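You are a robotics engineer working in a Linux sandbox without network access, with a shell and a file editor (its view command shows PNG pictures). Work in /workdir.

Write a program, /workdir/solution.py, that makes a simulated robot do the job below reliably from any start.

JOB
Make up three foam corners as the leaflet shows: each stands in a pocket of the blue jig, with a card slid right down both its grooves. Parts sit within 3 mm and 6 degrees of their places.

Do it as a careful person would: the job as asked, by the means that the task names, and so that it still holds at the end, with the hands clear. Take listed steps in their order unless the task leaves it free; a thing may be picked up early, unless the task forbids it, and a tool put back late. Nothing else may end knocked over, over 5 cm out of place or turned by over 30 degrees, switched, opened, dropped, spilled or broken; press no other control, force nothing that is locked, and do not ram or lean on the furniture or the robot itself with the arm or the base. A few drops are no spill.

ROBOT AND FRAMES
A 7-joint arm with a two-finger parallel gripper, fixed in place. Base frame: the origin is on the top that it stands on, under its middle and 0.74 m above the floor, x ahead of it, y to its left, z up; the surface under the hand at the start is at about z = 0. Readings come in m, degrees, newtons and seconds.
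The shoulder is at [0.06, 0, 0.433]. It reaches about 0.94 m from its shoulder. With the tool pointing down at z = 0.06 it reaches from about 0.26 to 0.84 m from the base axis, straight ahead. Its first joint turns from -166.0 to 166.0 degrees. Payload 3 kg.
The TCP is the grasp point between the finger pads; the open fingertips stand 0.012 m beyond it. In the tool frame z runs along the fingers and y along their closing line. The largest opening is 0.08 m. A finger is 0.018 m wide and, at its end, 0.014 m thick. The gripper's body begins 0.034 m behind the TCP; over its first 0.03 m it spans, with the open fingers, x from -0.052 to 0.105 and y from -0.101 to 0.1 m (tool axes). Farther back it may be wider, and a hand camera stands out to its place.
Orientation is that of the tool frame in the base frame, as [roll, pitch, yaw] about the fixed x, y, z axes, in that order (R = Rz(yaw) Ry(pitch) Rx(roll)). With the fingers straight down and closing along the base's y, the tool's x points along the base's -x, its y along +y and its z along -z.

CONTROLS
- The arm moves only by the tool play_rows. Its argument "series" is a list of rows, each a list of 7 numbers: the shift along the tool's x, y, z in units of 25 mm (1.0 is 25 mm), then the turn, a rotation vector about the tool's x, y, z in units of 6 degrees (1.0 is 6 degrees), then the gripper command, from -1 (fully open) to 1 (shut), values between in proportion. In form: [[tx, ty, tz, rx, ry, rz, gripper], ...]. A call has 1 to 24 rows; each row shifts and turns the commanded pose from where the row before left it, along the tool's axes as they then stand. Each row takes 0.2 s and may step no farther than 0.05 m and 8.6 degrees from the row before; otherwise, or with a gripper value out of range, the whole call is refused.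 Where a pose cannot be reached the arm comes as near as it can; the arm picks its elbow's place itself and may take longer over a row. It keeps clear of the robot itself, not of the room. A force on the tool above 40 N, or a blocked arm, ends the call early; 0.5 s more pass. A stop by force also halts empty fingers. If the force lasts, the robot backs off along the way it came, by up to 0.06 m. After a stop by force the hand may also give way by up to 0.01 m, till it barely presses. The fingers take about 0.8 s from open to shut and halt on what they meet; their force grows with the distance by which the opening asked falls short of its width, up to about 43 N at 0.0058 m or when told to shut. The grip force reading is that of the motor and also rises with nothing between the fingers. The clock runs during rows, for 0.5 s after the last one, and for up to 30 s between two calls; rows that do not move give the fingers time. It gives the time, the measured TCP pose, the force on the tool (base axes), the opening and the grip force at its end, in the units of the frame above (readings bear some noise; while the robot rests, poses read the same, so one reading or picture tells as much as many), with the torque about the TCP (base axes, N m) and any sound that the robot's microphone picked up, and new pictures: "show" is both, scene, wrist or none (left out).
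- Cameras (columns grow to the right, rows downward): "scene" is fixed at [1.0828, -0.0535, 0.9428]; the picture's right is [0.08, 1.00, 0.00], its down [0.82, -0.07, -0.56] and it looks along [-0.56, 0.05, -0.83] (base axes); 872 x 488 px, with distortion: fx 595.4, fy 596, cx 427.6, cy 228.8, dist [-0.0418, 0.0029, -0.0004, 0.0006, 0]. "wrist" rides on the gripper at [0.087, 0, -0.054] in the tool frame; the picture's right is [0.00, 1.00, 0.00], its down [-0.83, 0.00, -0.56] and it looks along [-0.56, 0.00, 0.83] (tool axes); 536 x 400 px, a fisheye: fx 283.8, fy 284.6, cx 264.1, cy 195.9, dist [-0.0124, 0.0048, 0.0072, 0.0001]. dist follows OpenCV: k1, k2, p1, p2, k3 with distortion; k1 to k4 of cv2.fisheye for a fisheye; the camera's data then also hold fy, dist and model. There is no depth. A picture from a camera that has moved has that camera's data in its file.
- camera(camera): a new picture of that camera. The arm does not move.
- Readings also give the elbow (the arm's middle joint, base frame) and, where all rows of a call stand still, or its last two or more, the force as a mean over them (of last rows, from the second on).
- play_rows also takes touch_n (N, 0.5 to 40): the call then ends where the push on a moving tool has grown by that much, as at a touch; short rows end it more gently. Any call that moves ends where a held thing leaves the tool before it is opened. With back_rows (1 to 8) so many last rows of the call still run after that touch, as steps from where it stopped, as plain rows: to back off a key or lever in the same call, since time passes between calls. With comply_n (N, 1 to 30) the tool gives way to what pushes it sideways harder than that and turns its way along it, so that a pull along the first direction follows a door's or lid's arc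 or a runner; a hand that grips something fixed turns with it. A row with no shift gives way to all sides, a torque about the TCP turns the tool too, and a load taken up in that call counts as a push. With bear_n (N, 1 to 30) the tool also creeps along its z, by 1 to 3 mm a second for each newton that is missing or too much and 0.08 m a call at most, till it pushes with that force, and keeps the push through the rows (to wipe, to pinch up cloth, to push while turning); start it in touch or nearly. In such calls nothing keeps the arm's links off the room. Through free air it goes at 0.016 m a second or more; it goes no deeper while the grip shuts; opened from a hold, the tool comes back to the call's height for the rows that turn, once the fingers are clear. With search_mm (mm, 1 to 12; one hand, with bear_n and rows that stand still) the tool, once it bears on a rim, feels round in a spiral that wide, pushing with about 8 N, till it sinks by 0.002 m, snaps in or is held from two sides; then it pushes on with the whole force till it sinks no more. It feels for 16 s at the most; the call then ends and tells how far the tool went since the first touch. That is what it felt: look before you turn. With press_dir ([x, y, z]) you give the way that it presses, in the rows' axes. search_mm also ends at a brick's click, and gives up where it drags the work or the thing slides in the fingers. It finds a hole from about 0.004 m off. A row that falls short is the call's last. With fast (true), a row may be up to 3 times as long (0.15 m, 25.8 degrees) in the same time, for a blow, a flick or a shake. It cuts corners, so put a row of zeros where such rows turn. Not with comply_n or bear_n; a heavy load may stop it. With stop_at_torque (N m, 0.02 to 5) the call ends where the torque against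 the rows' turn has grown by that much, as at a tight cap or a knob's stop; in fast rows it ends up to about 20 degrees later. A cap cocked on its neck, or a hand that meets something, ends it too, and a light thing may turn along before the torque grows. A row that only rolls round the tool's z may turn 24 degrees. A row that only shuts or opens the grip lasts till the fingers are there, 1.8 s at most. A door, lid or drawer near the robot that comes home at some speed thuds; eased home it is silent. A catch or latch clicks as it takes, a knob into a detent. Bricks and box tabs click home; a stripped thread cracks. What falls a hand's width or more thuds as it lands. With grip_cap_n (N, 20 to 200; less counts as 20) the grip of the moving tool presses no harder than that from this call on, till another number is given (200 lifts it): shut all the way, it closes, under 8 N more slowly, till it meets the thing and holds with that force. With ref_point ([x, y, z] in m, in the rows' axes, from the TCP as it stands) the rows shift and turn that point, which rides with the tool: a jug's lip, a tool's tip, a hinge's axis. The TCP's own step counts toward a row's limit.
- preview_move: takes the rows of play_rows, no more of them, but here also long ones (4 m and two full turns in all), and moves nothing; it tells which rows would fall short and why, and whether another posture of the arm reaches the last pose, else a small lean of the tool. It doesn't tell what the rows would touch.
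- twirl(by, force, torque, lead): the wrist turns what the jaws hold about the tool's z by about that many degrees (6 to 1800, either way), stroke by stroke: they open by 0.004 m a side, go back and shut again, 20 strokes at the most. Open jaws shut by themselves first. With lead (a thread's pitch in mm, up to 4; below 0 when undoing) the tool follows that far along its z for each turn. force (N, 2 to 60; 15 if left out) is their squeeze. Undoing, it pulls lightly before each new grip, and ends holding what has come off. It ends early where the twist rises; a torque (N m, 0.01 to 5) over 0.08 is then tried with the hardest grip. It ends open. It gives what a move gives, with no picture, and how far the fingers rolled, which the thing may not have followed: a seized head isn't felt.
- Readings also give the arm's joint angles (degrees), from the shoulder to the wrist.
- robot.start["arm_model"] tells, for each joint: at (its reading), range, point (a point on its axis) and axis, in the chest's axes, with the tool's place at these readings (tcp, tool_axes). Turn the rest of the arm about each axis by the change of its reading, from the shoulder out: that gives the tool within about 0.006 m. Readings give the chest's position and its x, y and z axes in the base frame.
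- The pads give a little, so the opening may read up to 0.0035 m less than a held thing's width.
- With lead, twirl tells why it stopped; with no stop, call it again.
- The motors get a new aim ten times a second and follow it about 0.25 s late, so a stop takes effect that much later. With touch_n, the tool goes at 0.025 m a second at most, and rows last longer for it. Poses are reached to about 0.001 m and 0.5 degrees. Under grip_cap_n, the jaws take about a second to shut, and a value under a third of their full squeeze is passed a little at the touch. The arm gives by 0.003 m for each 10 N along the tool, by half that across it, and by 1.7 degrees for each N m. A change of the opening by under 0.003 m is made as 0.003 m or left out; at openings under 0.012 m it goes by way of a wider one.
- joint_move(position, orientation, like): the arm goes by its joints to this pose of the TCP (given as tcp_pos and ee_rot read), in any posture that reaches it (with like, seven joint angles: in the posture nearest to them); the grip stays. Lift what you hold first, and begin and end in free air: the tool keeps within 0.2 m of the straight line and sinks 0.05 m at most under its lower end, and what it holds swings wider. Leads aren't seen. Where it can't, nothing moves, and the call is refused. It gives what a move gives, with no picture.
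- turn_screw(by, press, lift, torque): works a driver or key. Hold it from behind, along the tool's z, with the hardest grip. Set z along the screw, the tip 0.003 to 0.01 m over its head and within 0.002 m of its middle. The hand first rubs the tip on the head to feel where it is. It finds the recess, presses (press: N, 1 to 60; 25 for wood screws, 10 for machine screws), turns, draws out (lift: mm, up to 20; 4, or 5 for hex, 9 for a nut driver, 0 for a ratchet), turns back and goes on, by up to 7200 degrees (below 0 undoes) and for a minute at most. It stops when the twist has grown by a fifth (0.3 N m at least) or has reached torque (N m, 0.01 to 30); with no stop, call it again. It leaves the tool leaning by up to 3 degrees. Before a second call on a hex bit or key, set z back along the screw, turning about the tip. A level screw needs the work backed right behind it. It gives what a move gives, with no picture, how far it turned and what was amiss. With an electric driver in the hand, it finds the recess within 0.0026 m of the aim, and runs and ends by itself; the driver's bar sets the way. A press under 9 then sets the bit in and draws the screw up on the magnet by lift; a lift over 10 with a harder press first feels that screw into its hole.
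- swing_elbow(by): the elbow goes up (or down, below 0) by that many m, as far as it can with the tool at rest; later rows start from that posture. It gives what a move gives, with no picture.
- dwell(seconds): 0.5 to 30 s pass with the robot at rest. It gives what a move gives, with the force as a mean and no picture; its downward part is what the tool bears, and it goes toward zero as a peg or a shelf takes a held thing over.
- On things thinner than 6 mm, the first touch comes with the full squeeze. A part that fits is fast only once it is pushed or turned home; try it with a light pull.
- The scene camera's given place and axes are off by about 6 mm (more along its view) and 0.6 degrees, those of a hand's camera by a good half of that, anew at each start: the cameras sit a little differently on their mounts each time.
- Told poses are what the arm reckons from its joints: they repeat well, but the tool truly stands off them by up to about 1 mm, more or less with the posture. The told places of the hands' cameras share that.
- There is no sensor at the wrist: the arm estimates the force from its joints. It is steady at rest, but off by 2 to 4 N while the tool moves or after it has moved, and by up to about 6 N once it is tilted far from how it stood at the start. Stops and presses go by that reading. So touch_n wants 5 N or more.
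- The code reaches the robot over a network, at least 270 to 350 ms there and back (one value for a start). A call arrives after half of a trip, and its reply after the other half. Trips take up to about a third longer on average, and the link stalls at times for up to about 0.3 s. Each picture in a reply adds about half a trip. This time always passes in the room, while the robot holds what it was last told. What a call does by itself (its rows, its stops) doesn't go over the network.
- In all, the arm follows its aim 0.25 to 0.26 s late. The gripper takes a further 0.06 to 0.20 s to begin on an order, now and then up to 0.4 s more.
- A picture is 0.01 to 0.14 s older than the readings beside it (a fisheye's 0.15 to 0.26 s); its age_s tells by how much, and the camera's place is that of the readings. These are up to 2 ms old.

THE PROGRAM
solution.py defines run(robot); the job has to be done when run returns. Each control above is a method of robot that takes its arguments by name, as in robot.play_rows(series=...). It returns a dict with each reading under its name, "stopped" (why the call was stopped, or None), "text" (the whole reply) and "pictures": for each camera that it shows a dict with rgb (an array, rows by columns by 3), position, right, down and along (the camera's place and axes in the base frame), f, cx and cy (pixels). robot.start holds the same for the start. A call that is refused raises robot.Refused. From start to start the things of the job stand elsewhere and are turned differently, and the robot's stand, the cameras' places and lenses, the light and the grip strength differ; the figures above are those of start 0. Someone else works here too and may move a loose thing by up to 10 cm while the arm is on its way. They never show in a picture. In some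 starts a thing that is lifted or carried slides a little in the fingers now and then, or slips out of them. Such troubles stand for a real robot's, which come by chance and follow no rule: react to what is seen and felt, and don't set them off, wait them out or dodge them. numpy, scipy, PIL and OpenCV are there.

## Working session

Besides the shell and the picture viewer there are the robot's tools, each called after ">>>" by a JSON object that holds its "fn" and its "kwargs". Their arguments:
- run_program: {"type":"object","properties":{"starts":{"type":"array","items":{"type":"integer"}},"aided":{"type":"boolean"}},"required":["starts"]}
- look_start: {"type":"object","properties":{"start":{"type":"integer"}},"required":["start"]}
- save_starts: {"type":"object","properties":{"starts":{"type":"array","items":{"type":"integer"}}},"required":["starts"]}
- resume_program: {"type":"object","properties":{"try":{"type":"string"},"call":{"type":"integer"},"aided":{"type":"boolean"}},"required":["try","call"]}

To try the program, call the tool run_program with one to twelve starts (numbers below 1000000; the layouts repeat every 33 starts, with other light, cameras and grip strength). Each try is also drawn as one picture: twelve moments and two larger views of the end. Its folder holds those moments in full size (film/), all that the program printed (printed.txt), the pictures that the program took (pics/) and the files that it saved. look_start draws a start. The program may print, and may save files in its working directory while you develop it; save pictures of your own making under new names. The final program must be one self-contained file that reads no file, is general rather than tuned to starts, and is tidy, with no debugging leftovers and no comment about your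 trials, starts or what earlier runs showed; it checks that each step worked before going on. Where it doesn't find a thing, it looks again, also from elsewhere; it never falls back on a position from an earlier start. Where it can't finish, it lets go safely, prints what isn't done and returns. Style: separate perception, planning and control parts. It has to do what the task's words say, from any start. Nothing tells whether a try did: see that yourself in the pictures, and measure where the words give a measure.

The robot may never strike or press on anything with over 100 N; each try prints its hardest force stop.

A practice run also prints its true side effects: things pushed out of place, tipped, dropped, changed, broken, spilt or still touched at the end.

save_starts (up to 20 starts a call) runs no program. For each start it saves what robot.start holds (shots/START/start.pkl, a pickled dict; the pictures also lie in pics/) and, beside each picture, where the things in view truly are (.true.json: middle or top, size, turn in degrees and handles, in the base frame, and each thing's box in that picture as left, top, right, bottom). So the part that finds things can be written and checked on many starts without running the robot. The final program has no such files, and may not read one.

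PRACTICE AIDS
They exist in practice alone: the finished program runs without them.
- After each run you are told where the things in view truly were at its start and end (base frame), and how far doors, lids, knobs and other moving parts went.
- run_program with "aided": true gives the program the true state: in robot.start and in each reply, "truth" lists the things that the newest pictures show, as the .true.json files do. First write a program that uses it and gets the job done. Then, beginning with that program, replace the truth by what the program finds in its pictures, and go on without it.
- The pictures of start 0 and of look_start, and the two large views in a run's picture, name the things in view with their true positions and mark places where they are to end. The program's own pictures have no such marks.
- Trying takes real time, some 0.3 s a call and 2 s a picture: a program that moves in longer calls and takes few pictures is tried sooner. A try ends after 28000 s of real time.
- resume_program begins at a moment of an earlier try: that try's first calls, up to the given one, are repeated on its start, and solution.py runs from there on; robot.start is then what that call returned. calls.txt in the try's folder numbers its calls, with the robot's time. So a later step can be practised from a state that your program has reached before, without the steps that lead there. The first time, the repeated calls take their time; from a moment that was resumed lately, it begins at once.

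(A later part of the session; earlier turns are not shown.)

```bash
cd /workdir && cat src/d_plan.py src/e_control.py
```

```text
# ======================================================================================
# Planning
# ======================================================================================

HAND_DOWN = np.diag([-1.0, 1.0, -1.0])
TRAVEL_HEIGHT, CARRY_HEIGHT, SEARCH_HEIGHT = 0.19, 0.225, 0.32
INNER_RADIUS, CARD_RADIUS = 0.36, 0.33
FOAM_GRIP_DEPTH, CARD_GRIP_DEPTHS = 11 * MM, (8 * MM, 5 * MM, 2 * MM)
FOAM_OPENING, CARD_OPENING = 46 * MM, 22 * MM
LEAST_SPARE = 3 * MM


class Reach:
    """What the arm can reach, from the arm's own model."""

    def __init__(self, start):
        model = start["arm_model"]
        points, along = np.array(model["point"]), np.array(model["tool_axes"])[2]
        self.shoulder = np.array(start["chest position"]) + points[0] @ np.array(start["chest axes"])
        self.stretch = np.linalg.norm(points[3] - points[0]) + np.linalg.norm(points[4] - points[3])
        hand = np.array(model["tcp"]) - points[4]
        self.hand_length = abs(hand @ along)
        self.wrist_offset = np.sqrt(hand @ hand - self.hand_length ** 2)
        self.roll_range = -np.array(model["range"][6])[::-1]

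    def spare(self, tool):
        """How much farther the arm could stretch at this pose of the tool."""
        back = self.shoulder - (tool[:3, 3] - self.hand_length * tool[:3, 2])
        height = back @ tool[:3, 2]
        return self.stretch - np.hypot(height, np.linalg.norm(back - height * tool[:3, 2]) - self.wrist_offset)

    def radius(self, pose):
        return np.linalg.norm((pose[:3, 3] - self.shoulder)[:2])

    def bearing(self, position):
        return np.degrees(np.arctan2(position[1] - self.shoulder[1], position[0] - self.shoulder[0]))

    def at_radius(self, tool, radius):
        return shifted(tool, unit((tool[:3, 3] - self.shoulder) * [1, 1, 0]) * (radius - self.radius(tool)))

    def kept_out(self, tool, radius=INNER_RADIUS):
        """The pose, moved away from the robot's body if it lies inside the radius."""
        return self.at_radius(tool, max(radius, self.radius(tool)))

    def within(self, tool):
        """The pose, drawn in towards the robot as far as the arm needs to reach it."""
        while self.spare(tool) < LEAST_SPARE and self.radius(tool) > INNER_RADIUS:
            tool = self.at_radius(tool, self.radius(tool) - 3 * MM)
        return tool

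    def split(self, tool):
        """A tool's turn as its lean from straight down and its heading, counted as the last joint counts it."""
        axis = np.cross(-UP, tool[:3, 2])
        lean = axis / max(np.linalg.norm(axis), 1e-12) * angle_between(-UP, tool[:3, 2])
        upright = make_pose(axes=Rotation.from_rotvec(-lean, degrees=True).as_matrix() @ tool[:3, :3] @ HAND_DOWN)
        middle = self.roll_range.mean() + self.bearing(tool[:3, 3])
        return lean, middle + (yaw_of(upright) - middle + 180) % 360 - 180

    def roll_spare(self, tool):
        """About how many degrees the last joint stands from its nearer stop."""
        roll = self.split(tool)[1] - self.bearing(tool[:3, 3])
        return min(roll - self.roll_range[0], self.roll_range[1] - roll)

    def plain_posture(self, tool):
        """Rough joint angles for a pose, with the elbow straight up."""
        bearing = self.bearing(tool[:3, 3])
        return np.array([bearing, 0, 0, 130, 0, 50, bearing - self.split(tool)[1]])

    def path(self, start, goal, stride, turn_stride=8.0):
        """Poses along the straight line, the hand turning the way round that keeps its last joint in range."""
        (lean0, yaw0), (lean1, yaw1) = self.split(start), self.split(goal)
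        if apart(start, goal)[1] < 20:
            yaw1 = yaw0 + (yaw1 - yaw0 + 180) % 360 - 180
        swing = np.hypot(np.linalg.norm(lean1 - lean0), yaw1 - yaw0) * 1.1
        count = int(max(1, np.ceil(apart(start, goal)[0] / stride), np.ceil(swing / turn_stride)))
        least = min(self.radius(start), self.radius(goal), INNER_RADIUS) - MM
        return [self.kept_out(make_pose(start[:3, 3] + part * (goal[:3, 3] - start[:3, 3]),
                                        Rotation.from_rotvec(lean0 + part * (lean1 - lean0), degrees=True).as_matrix()
                                        @ turn(UP, yaw0 + part * (yaw1 - yaw0)) @ HAND_DOWN), least)
                for part in np.arange(1, count + 1) / count]


def backed_off(tool, distance):
    return tool @ make_pose((0, 0, -distance))


def at_height(pose, height):
    return shifted(pose, (height - pose[2, 3]) * UP)


def viewpoint(reach, mount, target, heading, height, slope=60):
    """A pose of the tool at a height from which the hand's camera looks down a slope at a point, along a heading."""
    natural = np.degrees(np.arcsin(mount[2, 2]))
    outward = heading + (reach.bearing(target) - heading + 180) % 360 - 180
    options = itertools.product(np.linspace(heading, outward, 7), range(slope, 14, -7))
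    for way, tilt in sorted(options, key=lambda option: abs(option[0] - heading) - 2 * option[1]):
        upright = turn(UP, way) @ HAND_DOWN
        axes = turn(upright[:, 1], tilt - natural) @ upright
        sight, tool = axes @ mount[:3, 2], make_pose(target - axes @ mount[:3, 3], axes)
        tool = reach.kept_out(shifted(tool, sight * (height - tool[2, 3]) / sight[2]))
        if reach.spare(tool) > 0.015 and reach.roll_spare(tool) > 15:
            return tool
    raise Trouble("that place is too far away to look at")


def low_points(parts):
    points = np.vstack([transform(pose, np.vstack([solid.edge_points, solid.skin])) for solid, pose in parts])
    return points[points[:, 2] < max(0.16, points[:, 2].min() + MM)]


def gap(parts, things):
    """The least gap between some parts and some things, both lists of (shape, pose)."""
    points = low_points(parts)
    return min([solid.distance(transform(inverse(pose), points)).min() for solid, pose in things], default=1.0)


def clearance(parts, things):
    """The least gap between some parts and the things or the table."""
    return min(gap(parts, things), low_points(parts)[:, 2].min() - 6 * MM)


def whole_hand(tool, opening):
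    return hand_parts(tool, opening) + [(HAND_FITTINGS, tool)]


class Grasp:
    """A pinch on a corner's wall. With a skew the corner swings square to the pads as they shut."""

    def __init__(self, wall, side, along, pitch, skew):
        self.choice = wall, side, along, pitch, skew
        self.pitch, self.skew = pitch, skew
        way = np.array([[1.0, 0, 0], [0, -1.0, 0]][wall])
        point = np.array([[-45, 35, 0], [-35, 45, 0]][wall]) * MM + along * way + (FOAM_HEIGHT - FOAM_GRIP_DEPTH) * UP
        closing = np.cross(-UP, side * way)
        axes = turn(closing, pitch) @ np.c_[side * way, closing, -UP]
        self.tool = make_pose(point, turn(way, skew) @ axes)
        self.held = inverse(make_pose(point, axes))
        self.cost = abs(pitch) + 2.5 * abs(skew) + 0.4 * abs(along - 56 * MM) / MM + 3 * (side < 0)
        self.upright = abs(pitch) <= 10


GRASPS = sorted((Grasp(*choice) for choice in itertools.product(
    (0, 1), (1, -1), np.array([49, 56, 63]) * MM, range(-45, 46, 5), range(-40, 41, 5))), key=lambda g: g.cost)


def grasp_fits(reach, grasp, foam, things):
    tool = foam @ grasp.tool
    if reach.spare(tool) < LEAST_SPARE or reach.roll_spare(tool) < 20:
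        return False
    way_in = [backed_off(tool, d) for d in (0, 0.012, 0.024)]
    return (all(clearance(whole_hand(pose, FOAM_OPENING), [(FOAM, foam)]) > 2 * MM for pose in way_in)
            and clearance(whole_hand(foam @ inverse(grasp.held), WALL + 3 * MM), [(FOAM, foam)]) > 1 * MM
            and all(clearance(whole_hand(pose, FOAM_OPENING), things) > 4 * MM for pose in way_in[::2]))


def can_seat(reach, tool, things):
    """Whether the tool can take this pose to stand a corner in the jig."""
    return (angle_between(tool[:3, 2], -UP) < 25 and reach.roll_spare(tool) > 15 and reach.spare(tool) > 0.015
            and gap(whole_hand(tool, FOAM_OPENING), things) > 2 * MM)


def plan_grasp(reach, foam, seat, things):
    """The best grasp of a corner, if possible one that serves to stand it in its seat too; None if there is none."""
    best = None
    for grasp in GRASPS:
        if best and grasp.cost >= best[0]:
            break
        tool, placing = foam @ grasp.tool, seat @ inverse(grasp.held)
        if reach.spare(tool) < LEAST_SPARE:
            continue
        direct = grasp.upright and reach.roll_spare(placing) > 20 and reach.spare(placing) > 0.02
        cost = grasp.cost + 0.2 * max(0, 70 - reach.roll_spare(tool)) + 0.5 * max(0, 0.02 - reach.spare(tool)) / MM
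        cramp = 0.2 * max(0, 70 - reach.roll_spare(placing)) + 0.5 * max(0, 0.34 - reach.radius(placing)) / MM
        cost += min(cramp, 29) if direct else 30
        if (not best or cost < best[0]) and grasp_fits(reach, grasp, foam, things):
            best = cost, grasp


def plan_resting_place(reach, foam, held, landmarks, things):
    """A free place within easy reach, among the landmarks, where a held corner can be stood to be taken anew."""
    corners = np.array([pose[:2, 3] for pose in landmarks])
    weights = np.array([w for w in itertools.product(range(7), repeat=len(corners)) if sum(w) == 6]) / 6
    options = []
    for (x, y), swing in itertools.product(weights @ corners, (0, -30, 30, -60, 60)):
        place = level_pose(x, y, 6 * MM, yaw_of(foam) + swing)
        tool = place @ inverse(held)
        if reach.radius(place) < 0.76 and reach.spare(tool) > 0.02 and reach.roll_spare(tool) > 20:
            options.append((apart(place, foam)[0] + abs(swing) * MM, place, tool))
    for _, place, tool in sorted(options, key=lambda option: option[0]):
        if gap([(FOAM, place)], things) > 25 * MM and clearance(whole_hand(tool, FOAM_OPENING), things) > 6 * MM:
            return place
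    return None


def plan_stand_shift(reach, stand, slots, free_table, things):
    """How to draw the stand away from the robot's body, across its slots, so that the hand gets at the cards."""
    shift, away = 0.0, away_from_robot(reach, stand)
    while shift < free_table - 0.065 and gap([(STAND, shifted(stand, (shift + 5 * MM) * away))], things) > 4 * MM:
        if min(reach.radius(shifted(stand, shift * away) @ SLOTS[slot]) for slot in slots) > CARD_RADIUS:
            break
        shift += 5 * MM
    return shift * away


def away_from_robot(reach, stand):
    across = stand[:3, 1] * [1, 1, 0]
    return across * np.sign(across @ (stand[:3, 3] - reach.shoulder))


def plan_card_grasp(reach, card, things):
    """The pose of the tool that pinches a card's top, and the card in the tool's frame, its x towards the camera."""
    options = []
    for flip, depth in itertools.product((0, 180), CARD_GRIP_DEPTHS):
        held = inverse(make_pose((0, 0, CARD_HEIGHT - depth), np.diag([1.0, -1.0, -1.0])))
        tool = card @ level_pose(0, 0, 0, flip) @ inverse(held)
        room = min(gap(whole_hand(tool, CARD_OPENING), things), 3 * MM)
        options.append((20 * room / MM + depth / MM + 0.2 * min(reach.roll_spare(tool), 90), tool, held))
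    return max(options, key=lambda option: option[0])[1:]

# ======================================================================================
# Control
# ======================================================================================

ROW_SHIFT, ROW_TURN, ROWS_A_CALL, FULL_OPENING = 25 * MM, 6.0, 24, 80 * MM
FOAM_SQUEEZE, CARD_SQUEEZE, TOUCH = 25, 200, 8


class Arm:
    """Moves the tool through poses and keeps the newest readings."""

    def __init__(self, robot, reach):
        self.robot, self.reach = robot, reach
        self._read(robot.start)
        self.aim, self.asked_opening = self.tool, self.opening

    def _read(self, reply):
        self.reply, self.opening = reply, reply["gripper_width"]
        self.tool = make_pose(reply["tcp_pos"], Rotation.from_euler("xyz", reply["ee_rot"], degrees=True).as_matrix())

    def _rows(self, poses):
        grip = float(np.clip(1 - 2 * self.asked_opening / FULL_OPENING, -1, 1))
        return [[*(step[:3] / ROW_SHIFT).tolist(), *(step[3:] / ROW_TURN).tolist(), grip]
                for step in map(step_between, [self.aim] + poses, poses)]

    def _play(self, poses, **options):
        """Play rows through the poses; gives why that ended early, or None."""
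        for first in range(0, len(poses), ROWS_A_CALL):
            part = poses[first:first + ROWS_A_CALL]
            self._read(self.robot.play_rows(series=self._rows(part), **options))
            distance, angle = apart(part[-1], self.tool)
            if self.reply["stopped"] or distance > 8 * MM or angle > 3 or "out of reach" in self.reply["text"]:
                self.aim = self.tool
                return self.reply["stopped"] or "the arm fell short"
            self.aim = part[-1] @ step_pose(0.3 * step_between(part[-1], self.tool))
        return None

    def move(self, *goals, stride=40 * MM):
        """Go through the poses on straight lines, with a short halt at each."""
        poses = []
        for start, goal in zip((self.aim,) + goals, goals):
            distance, angle = apart(start, goal)
            if distance > 0.05 * MM or angle > 0.05:
                poses += poses[-1:] + self.reach.path(start, goal, stride)
        stop = self._play(poses)
        if stop:
            raise Trouble(stop)

    def travel(self, goal, height=TRAVEL_HEIGHT):
        """Up to a height that clears the things, across, and down to the goal."""
        above, over = (self.reach.within(self.reach.kept_out(at_height(pose, max(height, pose[2, 3]))))
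                       for pose in (self.aim, goal))
        if self.reach.radius(self.aim) < INNER_RADIUS or self._wound():
            self.move(above)
            if self._wound():
                self.move(self._high_pose())
                self.straighten()
            above = self.aim
        self.move(above, over, goal)

    def feel(self, goal, stride=4 * MM, touch=TOUCH):
        """Creep to a pose; gives how far short of it something stops the tool twice over."""
        short = np.inf
        while True:
            start = self.aim
            stop = self._play(self.reach.path(start, goal, stride), touch_n=touch)
            before, short = short, apart(self.tool, goal)[0]
            if not stop or short < 1.5 * MM or before - short < 2 * MM:
                return short
            self._play([shifted(self.aim, 3 * MM * unit(start[:3, 3] - goal[:3, 3]))])

    def _wound(self):
        """Whether the elbow or the wrist has swung far aside, as they do near the robot's body."""
        _, shoulder, upper_arm, _, forearm = self.reply["joint angles"][:5]
        return abs(upper_arm) > (30 if shoulder > 25 else 65) or abs(forearm) > 90

    def _high_pose(self):
        return self.reach.at_radius(at_height(self.aim, 0.4), 0.45)

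    def straighten(self):
        """Go by the joints to the plain posture, high over the table."""
        pose = self._high_pose()
        angles = Rotation.from_matrix(pose[:3, :3]).as_euler("xyz", degrees=True)
        try:
            self._read(self.robot.joint_move(position=pose[:3, 3].tolist(), orientation=angles.tolist(),
                                             like=self.reach.plain_posture(pose).tolist()))
        except self.robot.Refused as refusal:
            raise Trouble("the arm can't be straightened") from refusal
        self.aim = self.tool

    def open(self, width):
        if width != self.asked_opening:
            self.asked_opening = width
            self._play([self.aim] * 2)

    def pinch(self, force):
        self.asked_opening = 0.0
        self._play([self.aim] * 2, grip_cap_n=force)

    def picture(self, camera):
        self._play([self.aim], show=camera)
        return self.reply["pictures"][camera]
```

```bash
cd /workdir && cat src/f_scout.py src/g_job.py
```

```text
# ======================================================================================
# Keeping track of the things
# ======================================================================================

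SURE, LIKELY, POSSIBLE = 0.68, 0.55, 0.35


def around(pose, radius):
    return pose[:2, 3] + np.array([[-radius], [radius]])


def levelled(pose):
    return level_pose(*pose[:2, 3], 0, yaw_of(pose))


class World:
    """What is known of where the things are."""

    def __init__(self):
        self.jig = self.stand = None
        self.loose, self.vacated, self.seated, self.faced = [], [], {}, set()
        self.stocked = set(range(len(SLOTS)))

    def things(self, *but):
        """The known things as (shape, pose), without those at the given poses."""
        things = [(JIG, self.jig), (STAND, self.stand)]
        things += [(FOAM, pose) for pose in [*self.loose, *self.seated.values()]]
        things += [(CARD, self.seated[pocket] @ GROOVES[groove]) for pocket, groove in self.faced]
        things += [] if self.stand is None else cards_in(self.stand, self.stocked)
        return [(solid, pose) for solid, pose in things if pose is not None and all(pose is not b for b in but)]

    def seat(self, pocket):
        return self.jig @ POCKETS[pocket]

    def landmarks(self):
        return [pose for pose in (self.jig, self.stand, *self.loose, *self.vacated) if pose is not None]


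class Scout:
    """Moves the hand's camera about to find the things, and notes them in the world."""

    def __init__(self, arm, reach, eyes, world):
        self.arm, self.reach, self.eyes, self.world = arm, reach, eyes, world

    def look_at(self, pose, swing=0, height=SEARCH_HEIGHT, slope=60):
        """A view of a place, along the line from the robot turned by the swing."""
        heading = self.reach.bearing(pose[:3, 3]) + swing
        self.arm.travel(viewpoint(self.reach, self.eyes.mount, pose[:3, 3], heading, height, slope), height)
        return self.eyes.wrist()

    def overviews(self):
        """Views of the whole table from both cameras, with the arm at one place after another."""
        known = self.world.landmarks() or [self.arm.tool]
        middle = np.mean([self.reach.bearing(pose[:3, 3]) for pose in known])
        for bearing, radius in ((0, 0.6), (35, 0.45), (-35, 0.65), (0, 0.8)):
            place = make_pose(self.reach.shoulder * [1, 1, 0] + turn(UP, middle + bearing)[:, 0] * radius)
            yield self.look_at(place, height=0.42)
            yield self.eyes.scene()

    def seek(self, find, hints, name):
        """Look at each hint, then at whatever the views from elsewhere suggest, till the thing shows clearly."""
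        suggested = (pose for view in self.overviews() for pose, merit in find(view, WORKSPACE)[:2] if merit > POSSIBLE)
        tried = []
        for hint in itertools.chain(hints, suggested):
            looks = sum(apart(hint, other)[0] < 0.05 for other in tried)
            if looks < 3 and self.reach.radius(hint) < 1.0:
                tried.append(hint)
                view = self.look_at(hint, (0, 70, -70)[looks])
                clear = [pose for pose, merit in find(view, around(hint, 0.25))
                         if merit > (LIKELY if looks == 2 else SURE)]
                if clear:
                    return clear, view
        raise Trouble(f"{name} is nowhere to be seen")

    def survey(self):
        """Find the jig, learn from it how the hand's camera sits, and find the stand and the corners."""
        first = self.eyes.scene()
        self.arm.move(at_height(self.arm.aim, max(self.arm.aim[2, 3], SEARCH_HEIGHT)))
        rough = self.seek(self.jigs, [pose for pose, _ in self.jigs(first, WORKSPACE)[:1]], "the jig")[0][0]
        views, sightings = [], []
        for swing, height in ((-60, 0.26), (20, 0.19), (100, 0.26), (170, 0.19), (-20, 0.26), (60, 0.19)):
            if len(views) < 4:
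                axes = turn(UP, self.reach.bearing(rough[:3, 3]) + swing) @ HAND_DOWN
                self.arm.travel(self.reach.kept_out(make_pose([*rough[:2, 3], height], axes)))
                view = self.eyes.wrist()
                for jig, merit in self.jigs(view, around(rough, 0.25))[:1]:
                    if merit > SURE and all(apart(jig, other)[0] < 0.025 for other in sightings[-1:]):
                        views, sightings = views + [view], sightings + [jig]
                    elif merit > SURE:
                        views, sightings, rough = [view], [jig], jig
        if len(views) < 3:
            raise Trouble("the jig doesn't show from enough sides")
        self.world.jig = self.eyes.calibrate(views, sightings)
        self.world.loose = [pose for pose, merit in self.corners(first, WORKSPACE) if merit > SURE][:len(POCKETS)]
        self.find_stand([pose for pose, merit in self.stands(first, WORKSPACE)[:1] if merit > POSSIBLE])

    def jigs(self, view, area):
        return find_things(view, JIGS, area, tries=6 if area is WORKSPACE else 2)

    def stands(self, view, area):
        others = [thing for thing in self.world.things(self.world.stand) if thing[0] is not CARD]
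        return find_things(view, STANDS, area, others, slots=self.world.stocked)

    def corners(self, view, area):
        return find_things(view, FOAMS, area, self.world.things(*self.world.loose), 16 if area is WORKSPACE else 10)

    def find_stand(self, hints):
        """Find the stand, turned so that its slots keep their numbers; gives the view that shows it."""
        found, view = self.seek(self.stands, hints, "the card stand")
        before, stand = self.world.stand, levelled(found[0])
        if before is not None and apart(before, stand)[1] > 90:
            stand = stand @ level_pose(0, 0, 0, 180)
        self.world.stand = stand
        return view

    def find_jig(self):
        """Find the jig anew, and let the corners in it follow."""
        world = self.world
        jig = levelled(self.seek(self.jigs, [world.jig], "the jig")[0][0])
        world.seated = {pocket: jig @ inverse(world.jig) @ foam for pocket, foam in world.seated.items()}
        world.jig = jig

    def find_corners(self):
        """Find loose corners; gives those just seen, the nearest first."""
        world = self.world
        found, _ = self.seek(self.corners, sorted(world.loose, key=self.reach.radius), "a loose corner")
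        unseen = [pose for pose in world.loose if all(apart(pose, other)[0] > 0.12 for other in found)]
        world.loose = (found + unseen)[:len(POCKETS) - len(world.seated)]
        return sorted(found[:len(world.loose)], key=self.reach.radius)

    def confirm(self, view, solid, pose, doubt, held=(), least=LIKELY):
        """The pose of a known thing as a view shows it; None if it isn't there."""
        others = [*self.world.things(pose), *held]
        pose, merit = locate(view, solid, pose, doubt, others, slide_ranges(6, 4))
        return pose if merit > least else None


# ======================================================================================
# The job
# ======================================================================================

TRIES = 5
PLACE_TOLERANCE, TURN_TOLERANCE, PROUD_TOLERANCE = 2.2 * MM, 4.0, 4 * MM
OVER_NEIGHBOURS, OVER_FENCES = 112 * MM, 24 * MM
CARD_HOVER, CARD_LIFT = 0.115, 0.178


class Job:
    """The steps of the job. Each checks its outcome and raises Trouble where that isn't right."""

    def __init__(self, robot):
        self.reach, self.world = Reach(robot.start), World()
        self.arm = Arm(robot, self.reach)
        self.eyes = Eyes(self.arm, robot.start)
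        self.scout = Scout(self.arm, self.reach, self.eyes, self.world)
        self.held = self.in_hand = None
        self.stand_shift = np.zeros(3)

    def insist(self, step, *arguments):
        """Do a step, trying again from a safe height where it goes wrong; gives whether it worked."""
        for _ in range(TRIES):
            try:
                step(*arguments)
                return True
            except Trouble as trouble:
                print(f"Setback: {trouble}.")
                self.withdraw()
        return False

    def withdraw(self):
        if not self.holds():
            self.held = None
        try:
            if self.arm.aim[2, 3] < TRAVEL_HEIGHT:
                self.arm.move(shifted(self.arm.aim, 0.04 * UP), stride=10 * MM)
            self.arm.travel(self.reach.kept_out(at_height(self.arm.aim, max(self.arm.aim[2, 3], CARRY_HEIGHT))))
        except Trouble:
            with contextlib.suppress(Trouble):
                self.arm.straighten()

    # ---- Holding

    def holds(self):
        return self.held is not None and self.arm.opening > (WALL / 2 if self.held is FOAM else 0.35 * MM)

    def take(self, solid, in_hand):
        self.arm.pinch(FOAM_SQUEEZE if solid is FOAM else CARD_SQUEEZE)
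        self.held, self.in_hand = solid, in_hand

    def look_with_load(self):
        """A view from the hand, and the held thing as it shows there."""
        view = self.eyes.wrist()
        if not self.holds():
            raise Trouble("the fingers hold nothing")
        fit = fit_held_corner if self.held is FOAM else fit_held_card
        pose = fit(view, view.tool @ self.in_hand)
        if pose is not None:
            self.in_hand = inverse(view.tool) @ pose
        return view, [(self.held, view.tool @ self.in_hand)]

    def tool_for(self, pose, height=0.0):
        """The pose of the tool that puts the held thing at a height above a pose."""
        return shifted(pose, height * UP) @ inverse(self.in_hand)

    def release(self):
        self.arm.open(FOAM_OPENING if self.held is FOAM else 10 * MM)
        self.held = None
        self.arm.move(backed_off(self.arm.aim, 0.045), stride=20 * MM)

    # ---- Corners

    def grip_corner(self, foam, grasp):
        """Pinch a corner's wall; gives where the corner stood."""
        self.arm.open(FOAM_OPENING)
        self.arm.travel(backed_off(foam @ grasp.tool, 0.05))
        foam = self.scout.confirm(self.eyes.wrist(), FOAM, foam, doubts(4, 2, 2, 3))
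        if foam is None:
            raise Trouble("the corner isn't where it was")
        self.arm.move(backed_off(foam @ grasp.tool, 0.035))
        if self.arm.feel(foam @ grasp.tool) > 3 * MM:
            raise Trouble("the fingers met something on the way to the corner")
        self.take(FOAM, grasp.held)
        return foam

    def pick_corner(self, seat):
        world = self.world
        for foam in self.scout.find_corners():
            grasp = plan_grasp(self.reach, foam, seat, world.things(foam))
            if grasp is not None:
                break
        else:
            raise Trouble("no loose corner can be gripped")
        world.vacated.append(self.grip_corner(foam, grasp))
        world.loose = [pose for pose in world.loose if pose is not foam]
        self.arm.move(shifted(self.arm.aim, 0.02 * UP), stride=10 * MM)
        self.arm.move(self.reach.within(at_height(self.arm.aim, CARRY_HEIGHT)), stride=25 * MM)
        self.look_with_load()

    def rest_corner(self):
        """Stand the held corner on a free place, to take it again with a better grasp."""
        world = self.world
        place = plan_resting_place(self.reach, self.arm.aim @ self.in_hand, self.in_hand,
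                                   [world.jig, *world.vacated[:3]], world.things())
        if place is None:
            raise Trouble("there is no free place to stand the corner on")
        self.arm.travel(self.tool_for(place, 0.02), CARRY_HEIGHT)
        self.look_with_load()
        self.arm.feel(self.tool_for(place, -7 * MM), 2 * MM)
        world.loose.append(self.arm.tool @ self.in_hand)
        self.release()

    def lower_corner(self, pocket, heights):
        """Bring the held corner down into a pocket, looking at both at each height, and let it go there."""
        world = self.world
        for height in heights:
            self.arm.move(self.tool_for(world.seat(pocket), height))
            view, load = self.look_with_load()
            jig = self.scout.confirm(view, JIG, world.jig, doubts(3, 1, 0.2, 1), load, POSSIBLE)
            if jig is None:
                self.withdraw()
                self.scout.find_jig()
                raise Trouble("the jig wasn't where it had been")
            world.jig = jig
        self.arm.move(self.tool_for(world.seat(pocket), heights[-1] - 2 * MM))
        self.arm.feel(self.tool_for(world.seat(pocket), -0.5 * MM))
        foam = self.look_with_load()[1][0][1]
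        if (foam - world.seat(pocket))[2, 3] > 4 * MM:
            raise Trouble("the corner doesn't go down into its pocket")
        self.release()
        world.seated[pocket] = foam

    def seat_corner(self, pocket):
        world = self.world
        if pocket not in world.seated:
            for _ in range(3):
                if self.held is None:
                    self.pick_corner(world.seat(pocket))
                if can_seat(self.reach, self.tool_for(world.seat(pocket)), world.things()):
                    break
                self.rest_corner()
            else:
                raise Trouble("no grasp of the corner suits its pocket")
            self.arm.travel(self.tool_for(world.seat(pocket), OVER_NEIGHBOURS), CARRY_HEIGHT)
            self.lower_corner(pocket, (OVER_NEIGHBOURS, OVER_FENCES))
        self.check_corner(pocket)

    def inspect(self, pocket):
        """Look into a seated corner; gives its offset from its place and how far each card stands proud."""
        world = self.world
        foam = world.seated[pocket]
        swing = yaw_of(foam) + 135 - self.reach.bearing(foam[:3, 3])
        view = self.scout.look_at(shifted(foam, 0.05 * UP), swing, TRAVEL_HEIGHT, 50)
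        jig = self.scout.confirm(view, JIG, world.jig, doubts(3, 1, 0.2, 1), least=POSSIBLE)
        foam = self.scout.confirm(view, FOAM, foam, doubts(3, 1, 1, 3))
        if jig is None or foam is None:
            raise Trouble("the corner doesn't show in its pocket")
        world.jig, world.seated[pocket] = jig, foam
        return step_between(world.seat(pocket), foam), [card_stands_proud(view, foam, g) for g in range(len(GROOVES))]

    def check_corner(self, pocket):
        offset, _ = self.inspect(pocket)
        print("OFFSET", offset[:3] * 1e3, offset[3:], _)

    # ---- Cards

    def slots_by_radius(self):
        return sorted(self.world.stocked, key=lambda slot: self.reach.radius(self.world.stand @ SLOTS[slot]))

    def card_grasp(self, stand, slot):
        return plan_card_grasp(self.reach, stand @ SLOTS[slot], [(FOAM, pose) for pose in self.world.seated.values()])

    def grip_card(self, slot):
        world = self.world
        self.arm.open(CARD_OPENING)
        self.arm.travel(self.reach.kept_out(at_height(self.card_grasp(world.stand, slot)[0], TRAVEL_HEIGHT)))
        stand = self.scout.confirm(self.eyes.wrist(), STAND, world.stand, doubts(3, 0.5, 0.1, 2), least=0.6)
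        if stand is None:
            self.scout.find_stand([world.stand])
            raise Trouble("the card stand wasn't where it had been")
        world.stand = stand
        tool, in_hand = self.card_grasp(stand, slot)
        self.arm.move(at_height(tool, CARD_HOVER))
        if self.arm.feel(tool) > 3 * MM:
            raise Trouble("the fingers met something on the way to the card")
        self.take(CARD, in_hand)
        if not self.holds():
            world.stocked.remove(slot)
            raise Trouble("the slot holds no card")

    def slide_stand(self, offset):
        """Move the stand by the card that the fingers pinch."""
        self.arm.move(shifted(self.arm.aim, offset), stride=8 * MM)
        self.world.stand, self.stand_shift = shifted(self.world.stand, offset), self.stand_shift + offset

    def make_room(self):
        """Draw the stand away from the robot's body, by its outermost card, till the hand can get at them all."""
        world = self.world
        slots = self.slots_by_radius()
        if self.reach.radius(world.stand @ SLOTS[slots[0]]) < CARD_RADIUS - 0.015:
            view = self.scout.find_stand([world.stand])
            free = table_beyond(view, world.stand, away_from_robot(self.reach, world.stand))
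            others = [thing for thing in world.things(world.stand) if thing[0] is not CARD]
            shift = plan_stand_shift(self.reach, world.stand, slots, free, others)
            if np.linalg.norm(shift) > 0.012:
                self.grip_card(slots[-1])
                self.slide_stand(shift)
                self.release()

    def pick_card(self):
        world = self.world
        if not world.stocked:
            raise Trouble("no card is left in the stand")
        slot = self.slots_by_radius()[0]
        self.grip_card(slot)
        if len(world.stocked) == 1:
            self.slide_stand(-self.stand_shift)
        self.arm.move(shifted(self.arm.aim, 0.025 * UP), stride=10 * MM)
        lifted = at_height(self.arm.aim, CARD_LIFT if len(world.stocked) > 1 else CARD_HOVER)
        self.arm.move(self.reach.at_radius(lifted, self.reach.radius(lifted) + 0.02), stride=25 * MM)
        if not self.holds():
            raise Trouble("the card has slipped from the fingers")
        world.stocked.remove(slot)

    def insert_card(self, pocket, groove):
        world = self.world
        way = max((GROOVES[groove] @ level_pose(0, 0, 0, flip) for flip in (0, 180)),
                  key=lambda way: self.reach.roll_spare(self.tool_for(world.seated[pocket] @ way)))
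        inward = -world.seated[pocket][:3, :3] @ GROOVES[groove][:3, 1]

        def tool_for(height, off_wall=0.0):
            return self.tool_for(shifted(world.seated[pocket] @ way, off_wall * inward), height)

        self.arm.travel(tool_for(0.108, 2 * MM), CARRY_HEIGHT)
        for height in (0.108, 0.089):
            self.arm.move(tool_for(height, 2 * MM))
            view, load = self.look_with_load()
            foam = self.scout.confirm(view, FOAM, world.seated[pocket], doubts(3, 1, 0.4, 2), load)
            if foam is None:
                raise Trouble("the corner doesn't show in its pocket")
            world.seated[pocket] = foam
        self.arm.move(tool_for(0.086, 2 * MM))
        self.arm.feel(tool_for(0.077, 2 * MM), 2 * MM)
        self.arm.move(tool_for(0.077))
        if (self.arm.feel(tool_for(0.065), 1.5 * MM) > 3 * MM
                or self.arm.feel(at_height(tool_for(0.0), 0.129), 5 * MM) > 3 * MM):
            raise Trouble("the card doesn't go into its groove")
        self.release()
        world.faced.add((pocket, groove))

    def face_wall(self, pocket, groove):
        if (pocket, groove) not in self.world.faced:
            if self.held is None:
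                self.pick_card()
            self.insert_card(pocket, groove)
        self.check_corner(pocket)


def run(robot):
    job = Job(robot)
    if job.insist(job.scout.survey):
        job.insist(job.make_room)
        for pocket in range(len(POCKETS)):
            if job.insist(job.seat_corner, pocket):
                for groove in range(len(GROOVES)):
                    job.insist(job.face_wall, pocket, groove)
    job.withdraw()
```

```bash
cd /workdir && cat dev/debug.py dev/lib.py dev/build.sh dev/tr.sh dev/show.py dev/strips.py dev/tcard.py dev/slides.py dev/sub.py; ls dev runs
```

```text
# ---- development tracing
import pickle as _pk, time as _tm, traceback as _tb, sys as _sys
np.set_printoptions(precision=1, suppress=True, linewidth=200)
import builtins as _bi
_TRACE = []
def print(*a):
    line = ' '.join(str(x) for x in a); _TRACE.append(line)
    if line.startswith(('Setback', 'Not done', 'CRASH', 'Done')): _bi.print(_T['n'], line[:1500 if line.startswith('CRASH') else 110])
_LOG = []; _T = {'truth': None, 'n': 0, 'time': 0}
_NAMES = {id(JIG): 'corner jig', id(FOAM): 'grooved foam corner', id(STAND): 'card stand', id(CARD): 'kraft facing card'}
def _pp(p): return '(%.1f %.1f %.1f y%.1f t%.1f)' % (*(p[:3, 3] * 1e3), yaw_of(p), angle_between(p[:3, 2], UP))
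def _vs(solid, pose):
    ts = [t for t in (_T['truth'] or []) if t['name'] == _NAMES.get(id(solid))]
    if not ts: return ''
    c = transform(pose, solid.middle); t = min(ts, key=lambda t: np.linalg.norm(c - t['centre']))
    return ' err %s %.1f' % ((c - t['centre']) * 1e3, (yaw_of(pose) - t['yaw'] + 90) % 180 - 90)
class _Robot:
    def __init__(s, r): s.r = r; s.start = r.start; s.Refused = r.Refused
    def __getattr__(s, name):
        def call(**kw):
            rep = getattr(s.r, name)(**kw); _T['n'] += 1; _T['time'] = rep.get('time', _T['time'])
            if rep.get('truth'): _T['truth'] = rep['truth']
            f = _sys._getframe(1); who = []
            while f and len(who) < 4:
                if not f.f_code.co_name.startswith(('_', '<')): who.append(f.f_code.co_name)
                f = f.f_back
            if 'tcp_pos' in rep:
                extra = [l for l in rep['text'].split('\n') if not l.startswith(('time','tcp_pos','ee_rot','ft_f','torque','gripper_w','grasp_f','joint','elbow','chest','stopped','mean force'))]
                print('%d %.0fs %s n%d p%s r%s w%.1f F%s q%s %s %s' % (_T['n'], rep['time'], '<'.join(who[:3]), len(kw.get('series', [])), np.array(rep['tcp_pos']) * 1e3, rep['ee_rot'], rep['gripper_width'] * 1e3,
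                      rep['ft_force'], np.round(rep['joint angles']).astype(int), 'STOP ' + rep['stopped'][:150] if rep['stopped'] else '', ' | '.join(e[:120] for e in extra if e and 'pics/' not in e and 'picture' not in e)))
            else: print(_T['n'], name, rep['text'][:300])
            return rep
        return call
def _wrap_view(name):
    old = getattr(Eyes, name)
    def new(s):
        v = old(s); v.index = len(_LOG)
        _LOG.append(dict(cam=name, name=_sys._getframe(1).f_code.co_name, pic=s.arm.reply['pictures'][name], cast=v.cast, told=v.told, error=(inverse(v.told) @ v.pose) if v.calibrated else None, tool=v.tool, opening=s.arm.opening, truth=_T['truth'], call=_T['n'], fits=[]))
        print('   VIEW', v.index, name); return v
    setattr(Eyes, name, new)
_wrap_view('wrist'); _wrap_view('scene')
_locate, _find, _fhc, _cal, _pg = locate, find_things, fit_held_card, Eyes.calibrate, plan_grasp
_depth = [0]
def _keep(view, solid, pose, merit, guess=None, others=()):
    if hasattr(view, 'index'): _LOG[view.index]['fits'].append(dict(name=_NAMES.get(id(solid)), pose=pose, merit=merit, guess=guess, others=[(_NAMES.get(id(s)), p) for s, p in others]))
def locate(view, solid, guess, doubt, others=(), *a, **k):
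    pose, merit = _locate(view, solid, guess, doubt, others, *a, **k)
    if not _depth[0]:
        st = step_between(guess, pose); _keep(view, solid, pose, merit, guess, others)
        print('   locate', _NAMES.get(id(solid)), _pp(pose), 'merit %.2f' % merit, 'moved', st[:3] * 1e3, st[3:], _vs(solid, pose))
    return pose, merit
def find_things(view, kind, *a, **k):
    _depth[0] += 1; t = _tm.time(); out = _find(view, kind, *a, **k); _depth[0] -= 1
    for p, m in out[:4 if kind is FOAMS else 2]:
        if m > 0.3: print('   find', _NAMES.get(id(kind.solid)), _pp(p), 'merit %.2f' % m, _vs(kind.solid, p), '%.1fs' % (_tm.time() - t)); _keep(view, kind.solid, p, m)
    return out
def fit_held_card(view, card, *a, **k):
    out = _fhc(view, card, *a, **k)
    if out is None: print('   held card None', _vs(CARD, card)); _keep(view, CARD, card, 0, card)
    else: st = step_between(card, out); print('   held card moved', st[:3] * 1e3, st[3:], _vs(CARD, out)); _keep(view, CARD, out, 1, card)
    return out
def _calibrate(s, *a):
    jig = _cal(s, *a); st = step_between(np.eye(4), s.mount_error)
    print('   calibrated', st[:3] * 1e3, np.round(st[3:], 2).tolist(), _pp(jig), _vs(JIG, jig)); return jig
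Eyes.calibrate = _calibrate
def plan_grasp(reach, foam, *a, **k):
    out = _pg(reach, foam, *a, **k); print('   grasp', out and (out.choice, 'spare %.1f' % (reach.spare(foam @ out.tool) * 1e3))); return out
_run = run
def run(robot):
    try: _run(_Robot(robot))
    except Exception: print('CRASH', _tb.format_exc())
    _pk.dump(_LOG, open('log.pkl', 'wb')); open('trace.txt', 'w').write('\n'.join(_TRACE) + '\n')
import glob, os, json, pickle, sys
src=''.join(open(f).read() for f in sorted(glob.glob('/workdir/src/*.py')))
open('/workdir/tmp/built.py','w').write(src)
exec(compile(src,'/workdir/tmp/built.py','exec'))
sys.path.insert(0,'/workdir/dev')
from mont import mont
IDS=sorted(int(x) for x in os.listdir('/workdir/shots') if os.path.exists(f'/workdir/shots/{x}/start.pkl'))
def shot(i): return pickle.load(open(f'/workdir/shots/{i}/start.pkl','rb'))
def truth(i,cam='scene'): return json.load(open(f'/workdir/shots/{i}/pics/000_{cam}.true.json'))['things']
SOL={'corner jig':JIG,'grooved foam corner':FOAM,'card stand':STAND,'kraft facing card':CARD}
def tpose(t): return level_pose(t['centre'][0],t['centre'][1],t['centre'][2]-t['size'][2]/2,t['yaw'])
def draw(view,items,scale=2,crop=None,label='',others=()):
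    im=cv2.resize(np.clip(view.image,0,255).astype(np.uint8)[:,:,::-1],None,fx=scale,fy=scale,interpolation=cv2.INTER_CUBIC)
    for k,(s,p) in enumerate(items):
        for u in visible_edges(view,s,p,[o for j,o in enumerate(items) if j!=k]+list(others))[1]:
            cv2.circle(im,tuple(np.round((u+.5)*scale-.5).astype(int)),1 if scale>1.9 else 0,(0,0,255),-1)
    if crop: im=im[int(crop[1]*scale):int(crop[3]*scale),int(crop[0]*scale):int(crop[2]*scale)].copy()
    cv2.putText(im,str(label),(4,14),0,.5,(0,255,255),1)
    return im
np.set_printoptions(precision=2,suppress=True,linewidth=170)
def load(run, start=""):
    return pickle.load(open(glob.glob(f'/workdir/runs/{run:03d}_start{start if start != "" else "*"}/log.pkl')[0],'rb'))
def lview(e):
    v=View(e['pic'],e['cast'],e['told'],e['error'],e['tool'],e['opening']); return v
def lfits(e): return [(SOL[f['name']],f['pose']) for f in e['fits']]
#!/bin/bash
cd /workdir
if [ "$1" = final ]; then cat src/*.py > solution.py; else cat src/*.py dev/debug.py > solution.py; fi
python3 -c "import ast;ast.parse(open('/workdir/solution.py').read())" && wc -l solution.py
#!/bin/bash
# tr.sh run_start from_call to_call
f=/workdir/runs/$(printf %03d ${1%_*})_start${1#*_}/trace.txt
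awk -v a=$2 -v b=$3 '/^[0-9]+ /{n=$1} n>=a && n<=b' $f | grep -v -E "picture<|preview_move" | sed -E 's/grooved foam corner/foam/; s/<insist//; s/<run//; s/  +/ /g' | cut -c1-${4:-190}
# show.py run[_start] "[views]" cols scale "(crop)" [nofit]
exec(open('/workdir/dev/lib.py').read())
a=sys.argv[1].split('_')
L=load(int(a[0]),*a[1:]); idx=eval(sys.argv[2]); sc=float(sys.argv[4]); crop=eval(sys.argv[5]) if len(sys.argv)>5 else None
ims=[draw(lview(L[i]),[] if len(sys.argv)>6 else lfits(L[i]),sc,crop,f"{i} {L[i]['name']}") for i in idx]
mont(ims,int(sys.argv[3]),'/workdir/tmp/a.png')
# strips.py run_start ... : held cards, with tip and heel marked
exec(open('/workdir/dev/lib.py').read())
ims=[]
for arg in sys.argv[1:]:
    run,st=arg.split("_")[:2]; L=load(int(run),st)
    for i,e in enumerate(L):
        if len(arg.split("_"))>2 and str(i) not in arg.split("_")[2:]: continue
        fs=[f for f in e['fits'] if f['name']=='kraft facing card']
        if fs and e['cam']=='wrist':
            v=lview(e); raw=np.asarray(e['pic']['rgb'])[:,:,::-1]; card=fs[0]['guess']
            c=int(v.project(v.tool[:3,3][None])[0,0]); k=3.2
            im=cv2.resize(raw[115:395,c-18:c+18],None,fx=k,fy=k,interpolation=cv2.INTER_CUBIC)
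            for p in (card_tip(v,card),card_heel(v,card)):
                if p is not None: y=int((p[1]-115+.5)*k); cv2.line(im,(0,y),(25,y),(0,0,255),1)
            cv2.putText(im,f'{st}:{i}',(2,14),0,.5,(0,255,255),1); ims.append(im)
mont(ims[:14],14,'/workdir/tmp/a.png')
# tcard.py run_start ... : held-card fit against the truth
exec(open('/workdir/dev/lib.py').read())
E=[]
for arg in sys.argv[1:]:
    run,st=arg.split('_'); L=load(int(run),st)
    for i,e in enumerate(L):
        if e['cam']=='wrist' and any(f['name']=='kraft facing card' for f in e['fits']) and e['opening']<0.003:
            v=lview(e)
            cs=[t for t in e['truth'] or [] if 'kraft' in t['name']]
            held=inverse(make_pose((0,0,CARD_HEIGHT-8*MM),np.diag([1.,-1,-1])))
            card=v.tool@held
            tip,heel=card_tip(v,card),card_heel(v,card); out=fit_held_card(v,card)
            s=f'{arg} {i:3d} tip {tip} heel {heel}'; bad=out is None or heel is None
            if out is not None:
                sh=step_between(card,out)*[1e3,1e3,1e3,1,1,1]; s+=f' shift {sh}'; bad|=np.abs(sh).max()>4
                if cs:
                    c=transform(out,CARD.middle); t=min(cs,key=lambda t:np.linalg.norm(c-t['centre'])); er=(c-t["centre"])@out[:3,:3]*1e3; s+=f' err {er}'; E.append(er); bad|=np.abs(er).max()>2.5
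            if bad: print(s)
print(len(E),np.mean(E,0),np.std(E,0))
# in-hand poses (truth and estimate) of held things
exec(open('/workdir/dev/lib.py').read())
for arg in sys.argv[1:]:
    run,st=arg.split('_'); L=load(int(run),st); line=''; prev=None
    for i,e in enumerate(L):
        if e['cam']!='wrist': continue
        foam=0.015<e['opening']<0.021 and e['name'] in('look_with_load','see_held_corner'); card=0.0004<e['opening']<0.003
        if not(foam or card): prev=None; continue
        ts=[t for t in e['truth'] if ('foam' if foam else 'kraft') in t['name']]
        if not ts: continue
        tool=e['tool']; t=min(ts,key=lambda t:np.linalg.norm(tool[:3,3]+.04*tool[:3,2]-t['centre']))
        c=transform(inverse(tool),t['centre'])*1e3; s='%s%d(%.0f %.0f %.0f)'%('F' if foam else 'C',i,*c)
        if foam and e['fits']:
            h=inverse(tool)@e['fits'][0]['pose']; s+='r%.0f'%np.degrees(np.arctan2(h[0,2],-h[2,2]))
        if prev is not None and np.abs(c-prev).max()>2.2 or (card and prev is None and np.abs(c-[0,0,33]).max()>3.5): s+='**'
        line+=(' | ' if prev is None else ' ')+s; prev=c
    print(arg,line)
def sub(p, *pairs):
    s=open(p).read()
    for a,b in zip(pairs[::2],pairs[1::2]):
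        assert s.count(a)==1,(p,a,s.count(a))
        s=s.replace(a,b)
    open(p,'w').write(s)
dev:
base.py
build.sh
colours.py
debug.py
exp1.py
exp2.py
exp3.py
exp4.py
fitgeo.py
geo.py
lib.py
mont.py
reach.py
show.py
slides.py
strips.py
sub.py
t1.py
t2.py
t3.py
t4.py
t5.py
tcard.py
tfind.py
tplan.py
tr.sh
wb.py

runs:
003_start26
004_start0
005_start0
006_start0
007_start0
008_start0
009_start1
009_start2
009_start4
009_start5
010_start1
011_start5
012_start5
013_start13
013_start4
014_start13
014_start26
015_start0
015_start12
015_start13
015_start4
```

View /workdir/start0/pics/000_scene.png

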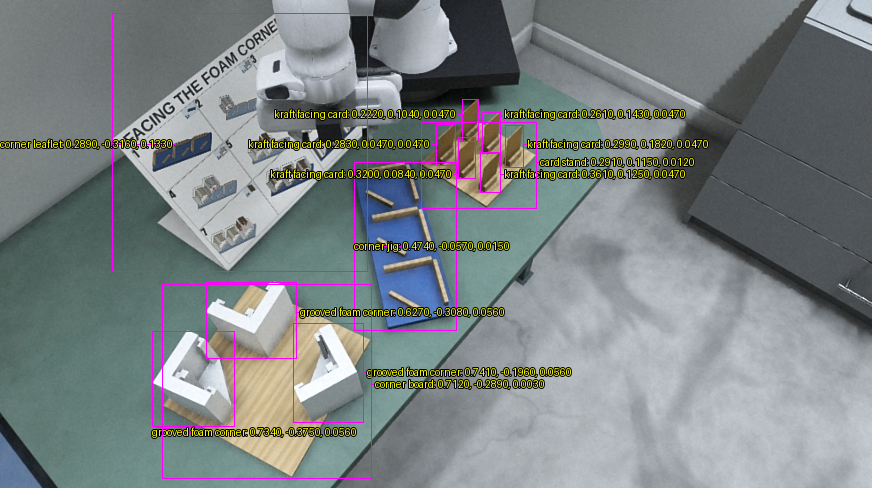

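```bash
cd /workdir && python3 dev/tcard.py 15_13 15_4 15_0 15_12 14_26 14_13 2>&1 | cut -c1-200 | tail -40; python3 dev/strips.py 15_13
```

```text
15_13  37 tip [265.07 152.84] heel [265.27 333.5 ] shift [ -5.23  -0.02 -11.14   0.     0.     0.  ] err [ -6.21   0.37 -12.64]
15_13  38 tip [264.98 153.2 ] heel [265.11 345.53] shift [-1.81  0.07 -3.36  0.    0.    0.  ] err [-2.03  0.36 -3.96]
15_13  39 tip [265.11 153.61] heel [265.26 334.29] shift [ -5.58  -0.04 -10.9    0.     0.     0.  ] err [ -5.82   0.21 -11.6 ]
15_13  40 tip [264.89 153.94] heel [264.84 346.5 ] shift [-2.06  0.12 -3.    0.    0.    0.  ] err [-2.85  0.25 -3.89]
15_13  41 tip [264.91 153.57] heel [264.68 346.33] shift [-1.85  0.11 -2.99  0.    0.    0.  ] err [-2.29  0.57 -4.08]
15_4  50 tip [261.76 149.54] heel [261.69 346.74] shift [-3.18 -0.08 -7.05  0.    0.    0.  ] err [-3.7   0.33 -6.85]
15_12  18 tip [264.92 159.67] heel [264.78 350.3 ] shift [-2.61 -0.55 -2.59  0.    0.    0.  ] err [-2.05 -0.1  -2.79]
14_26  49 tip [262.93 161.95] heel [262.62 361.13] shift [-1.21 -0.36 -1.13  0.    0.    0.  ] err [-2.5  -0.37 -1.63]
65 [-1.25 -0.29 -1.64] [1.16 0.6  2.2 ]
```

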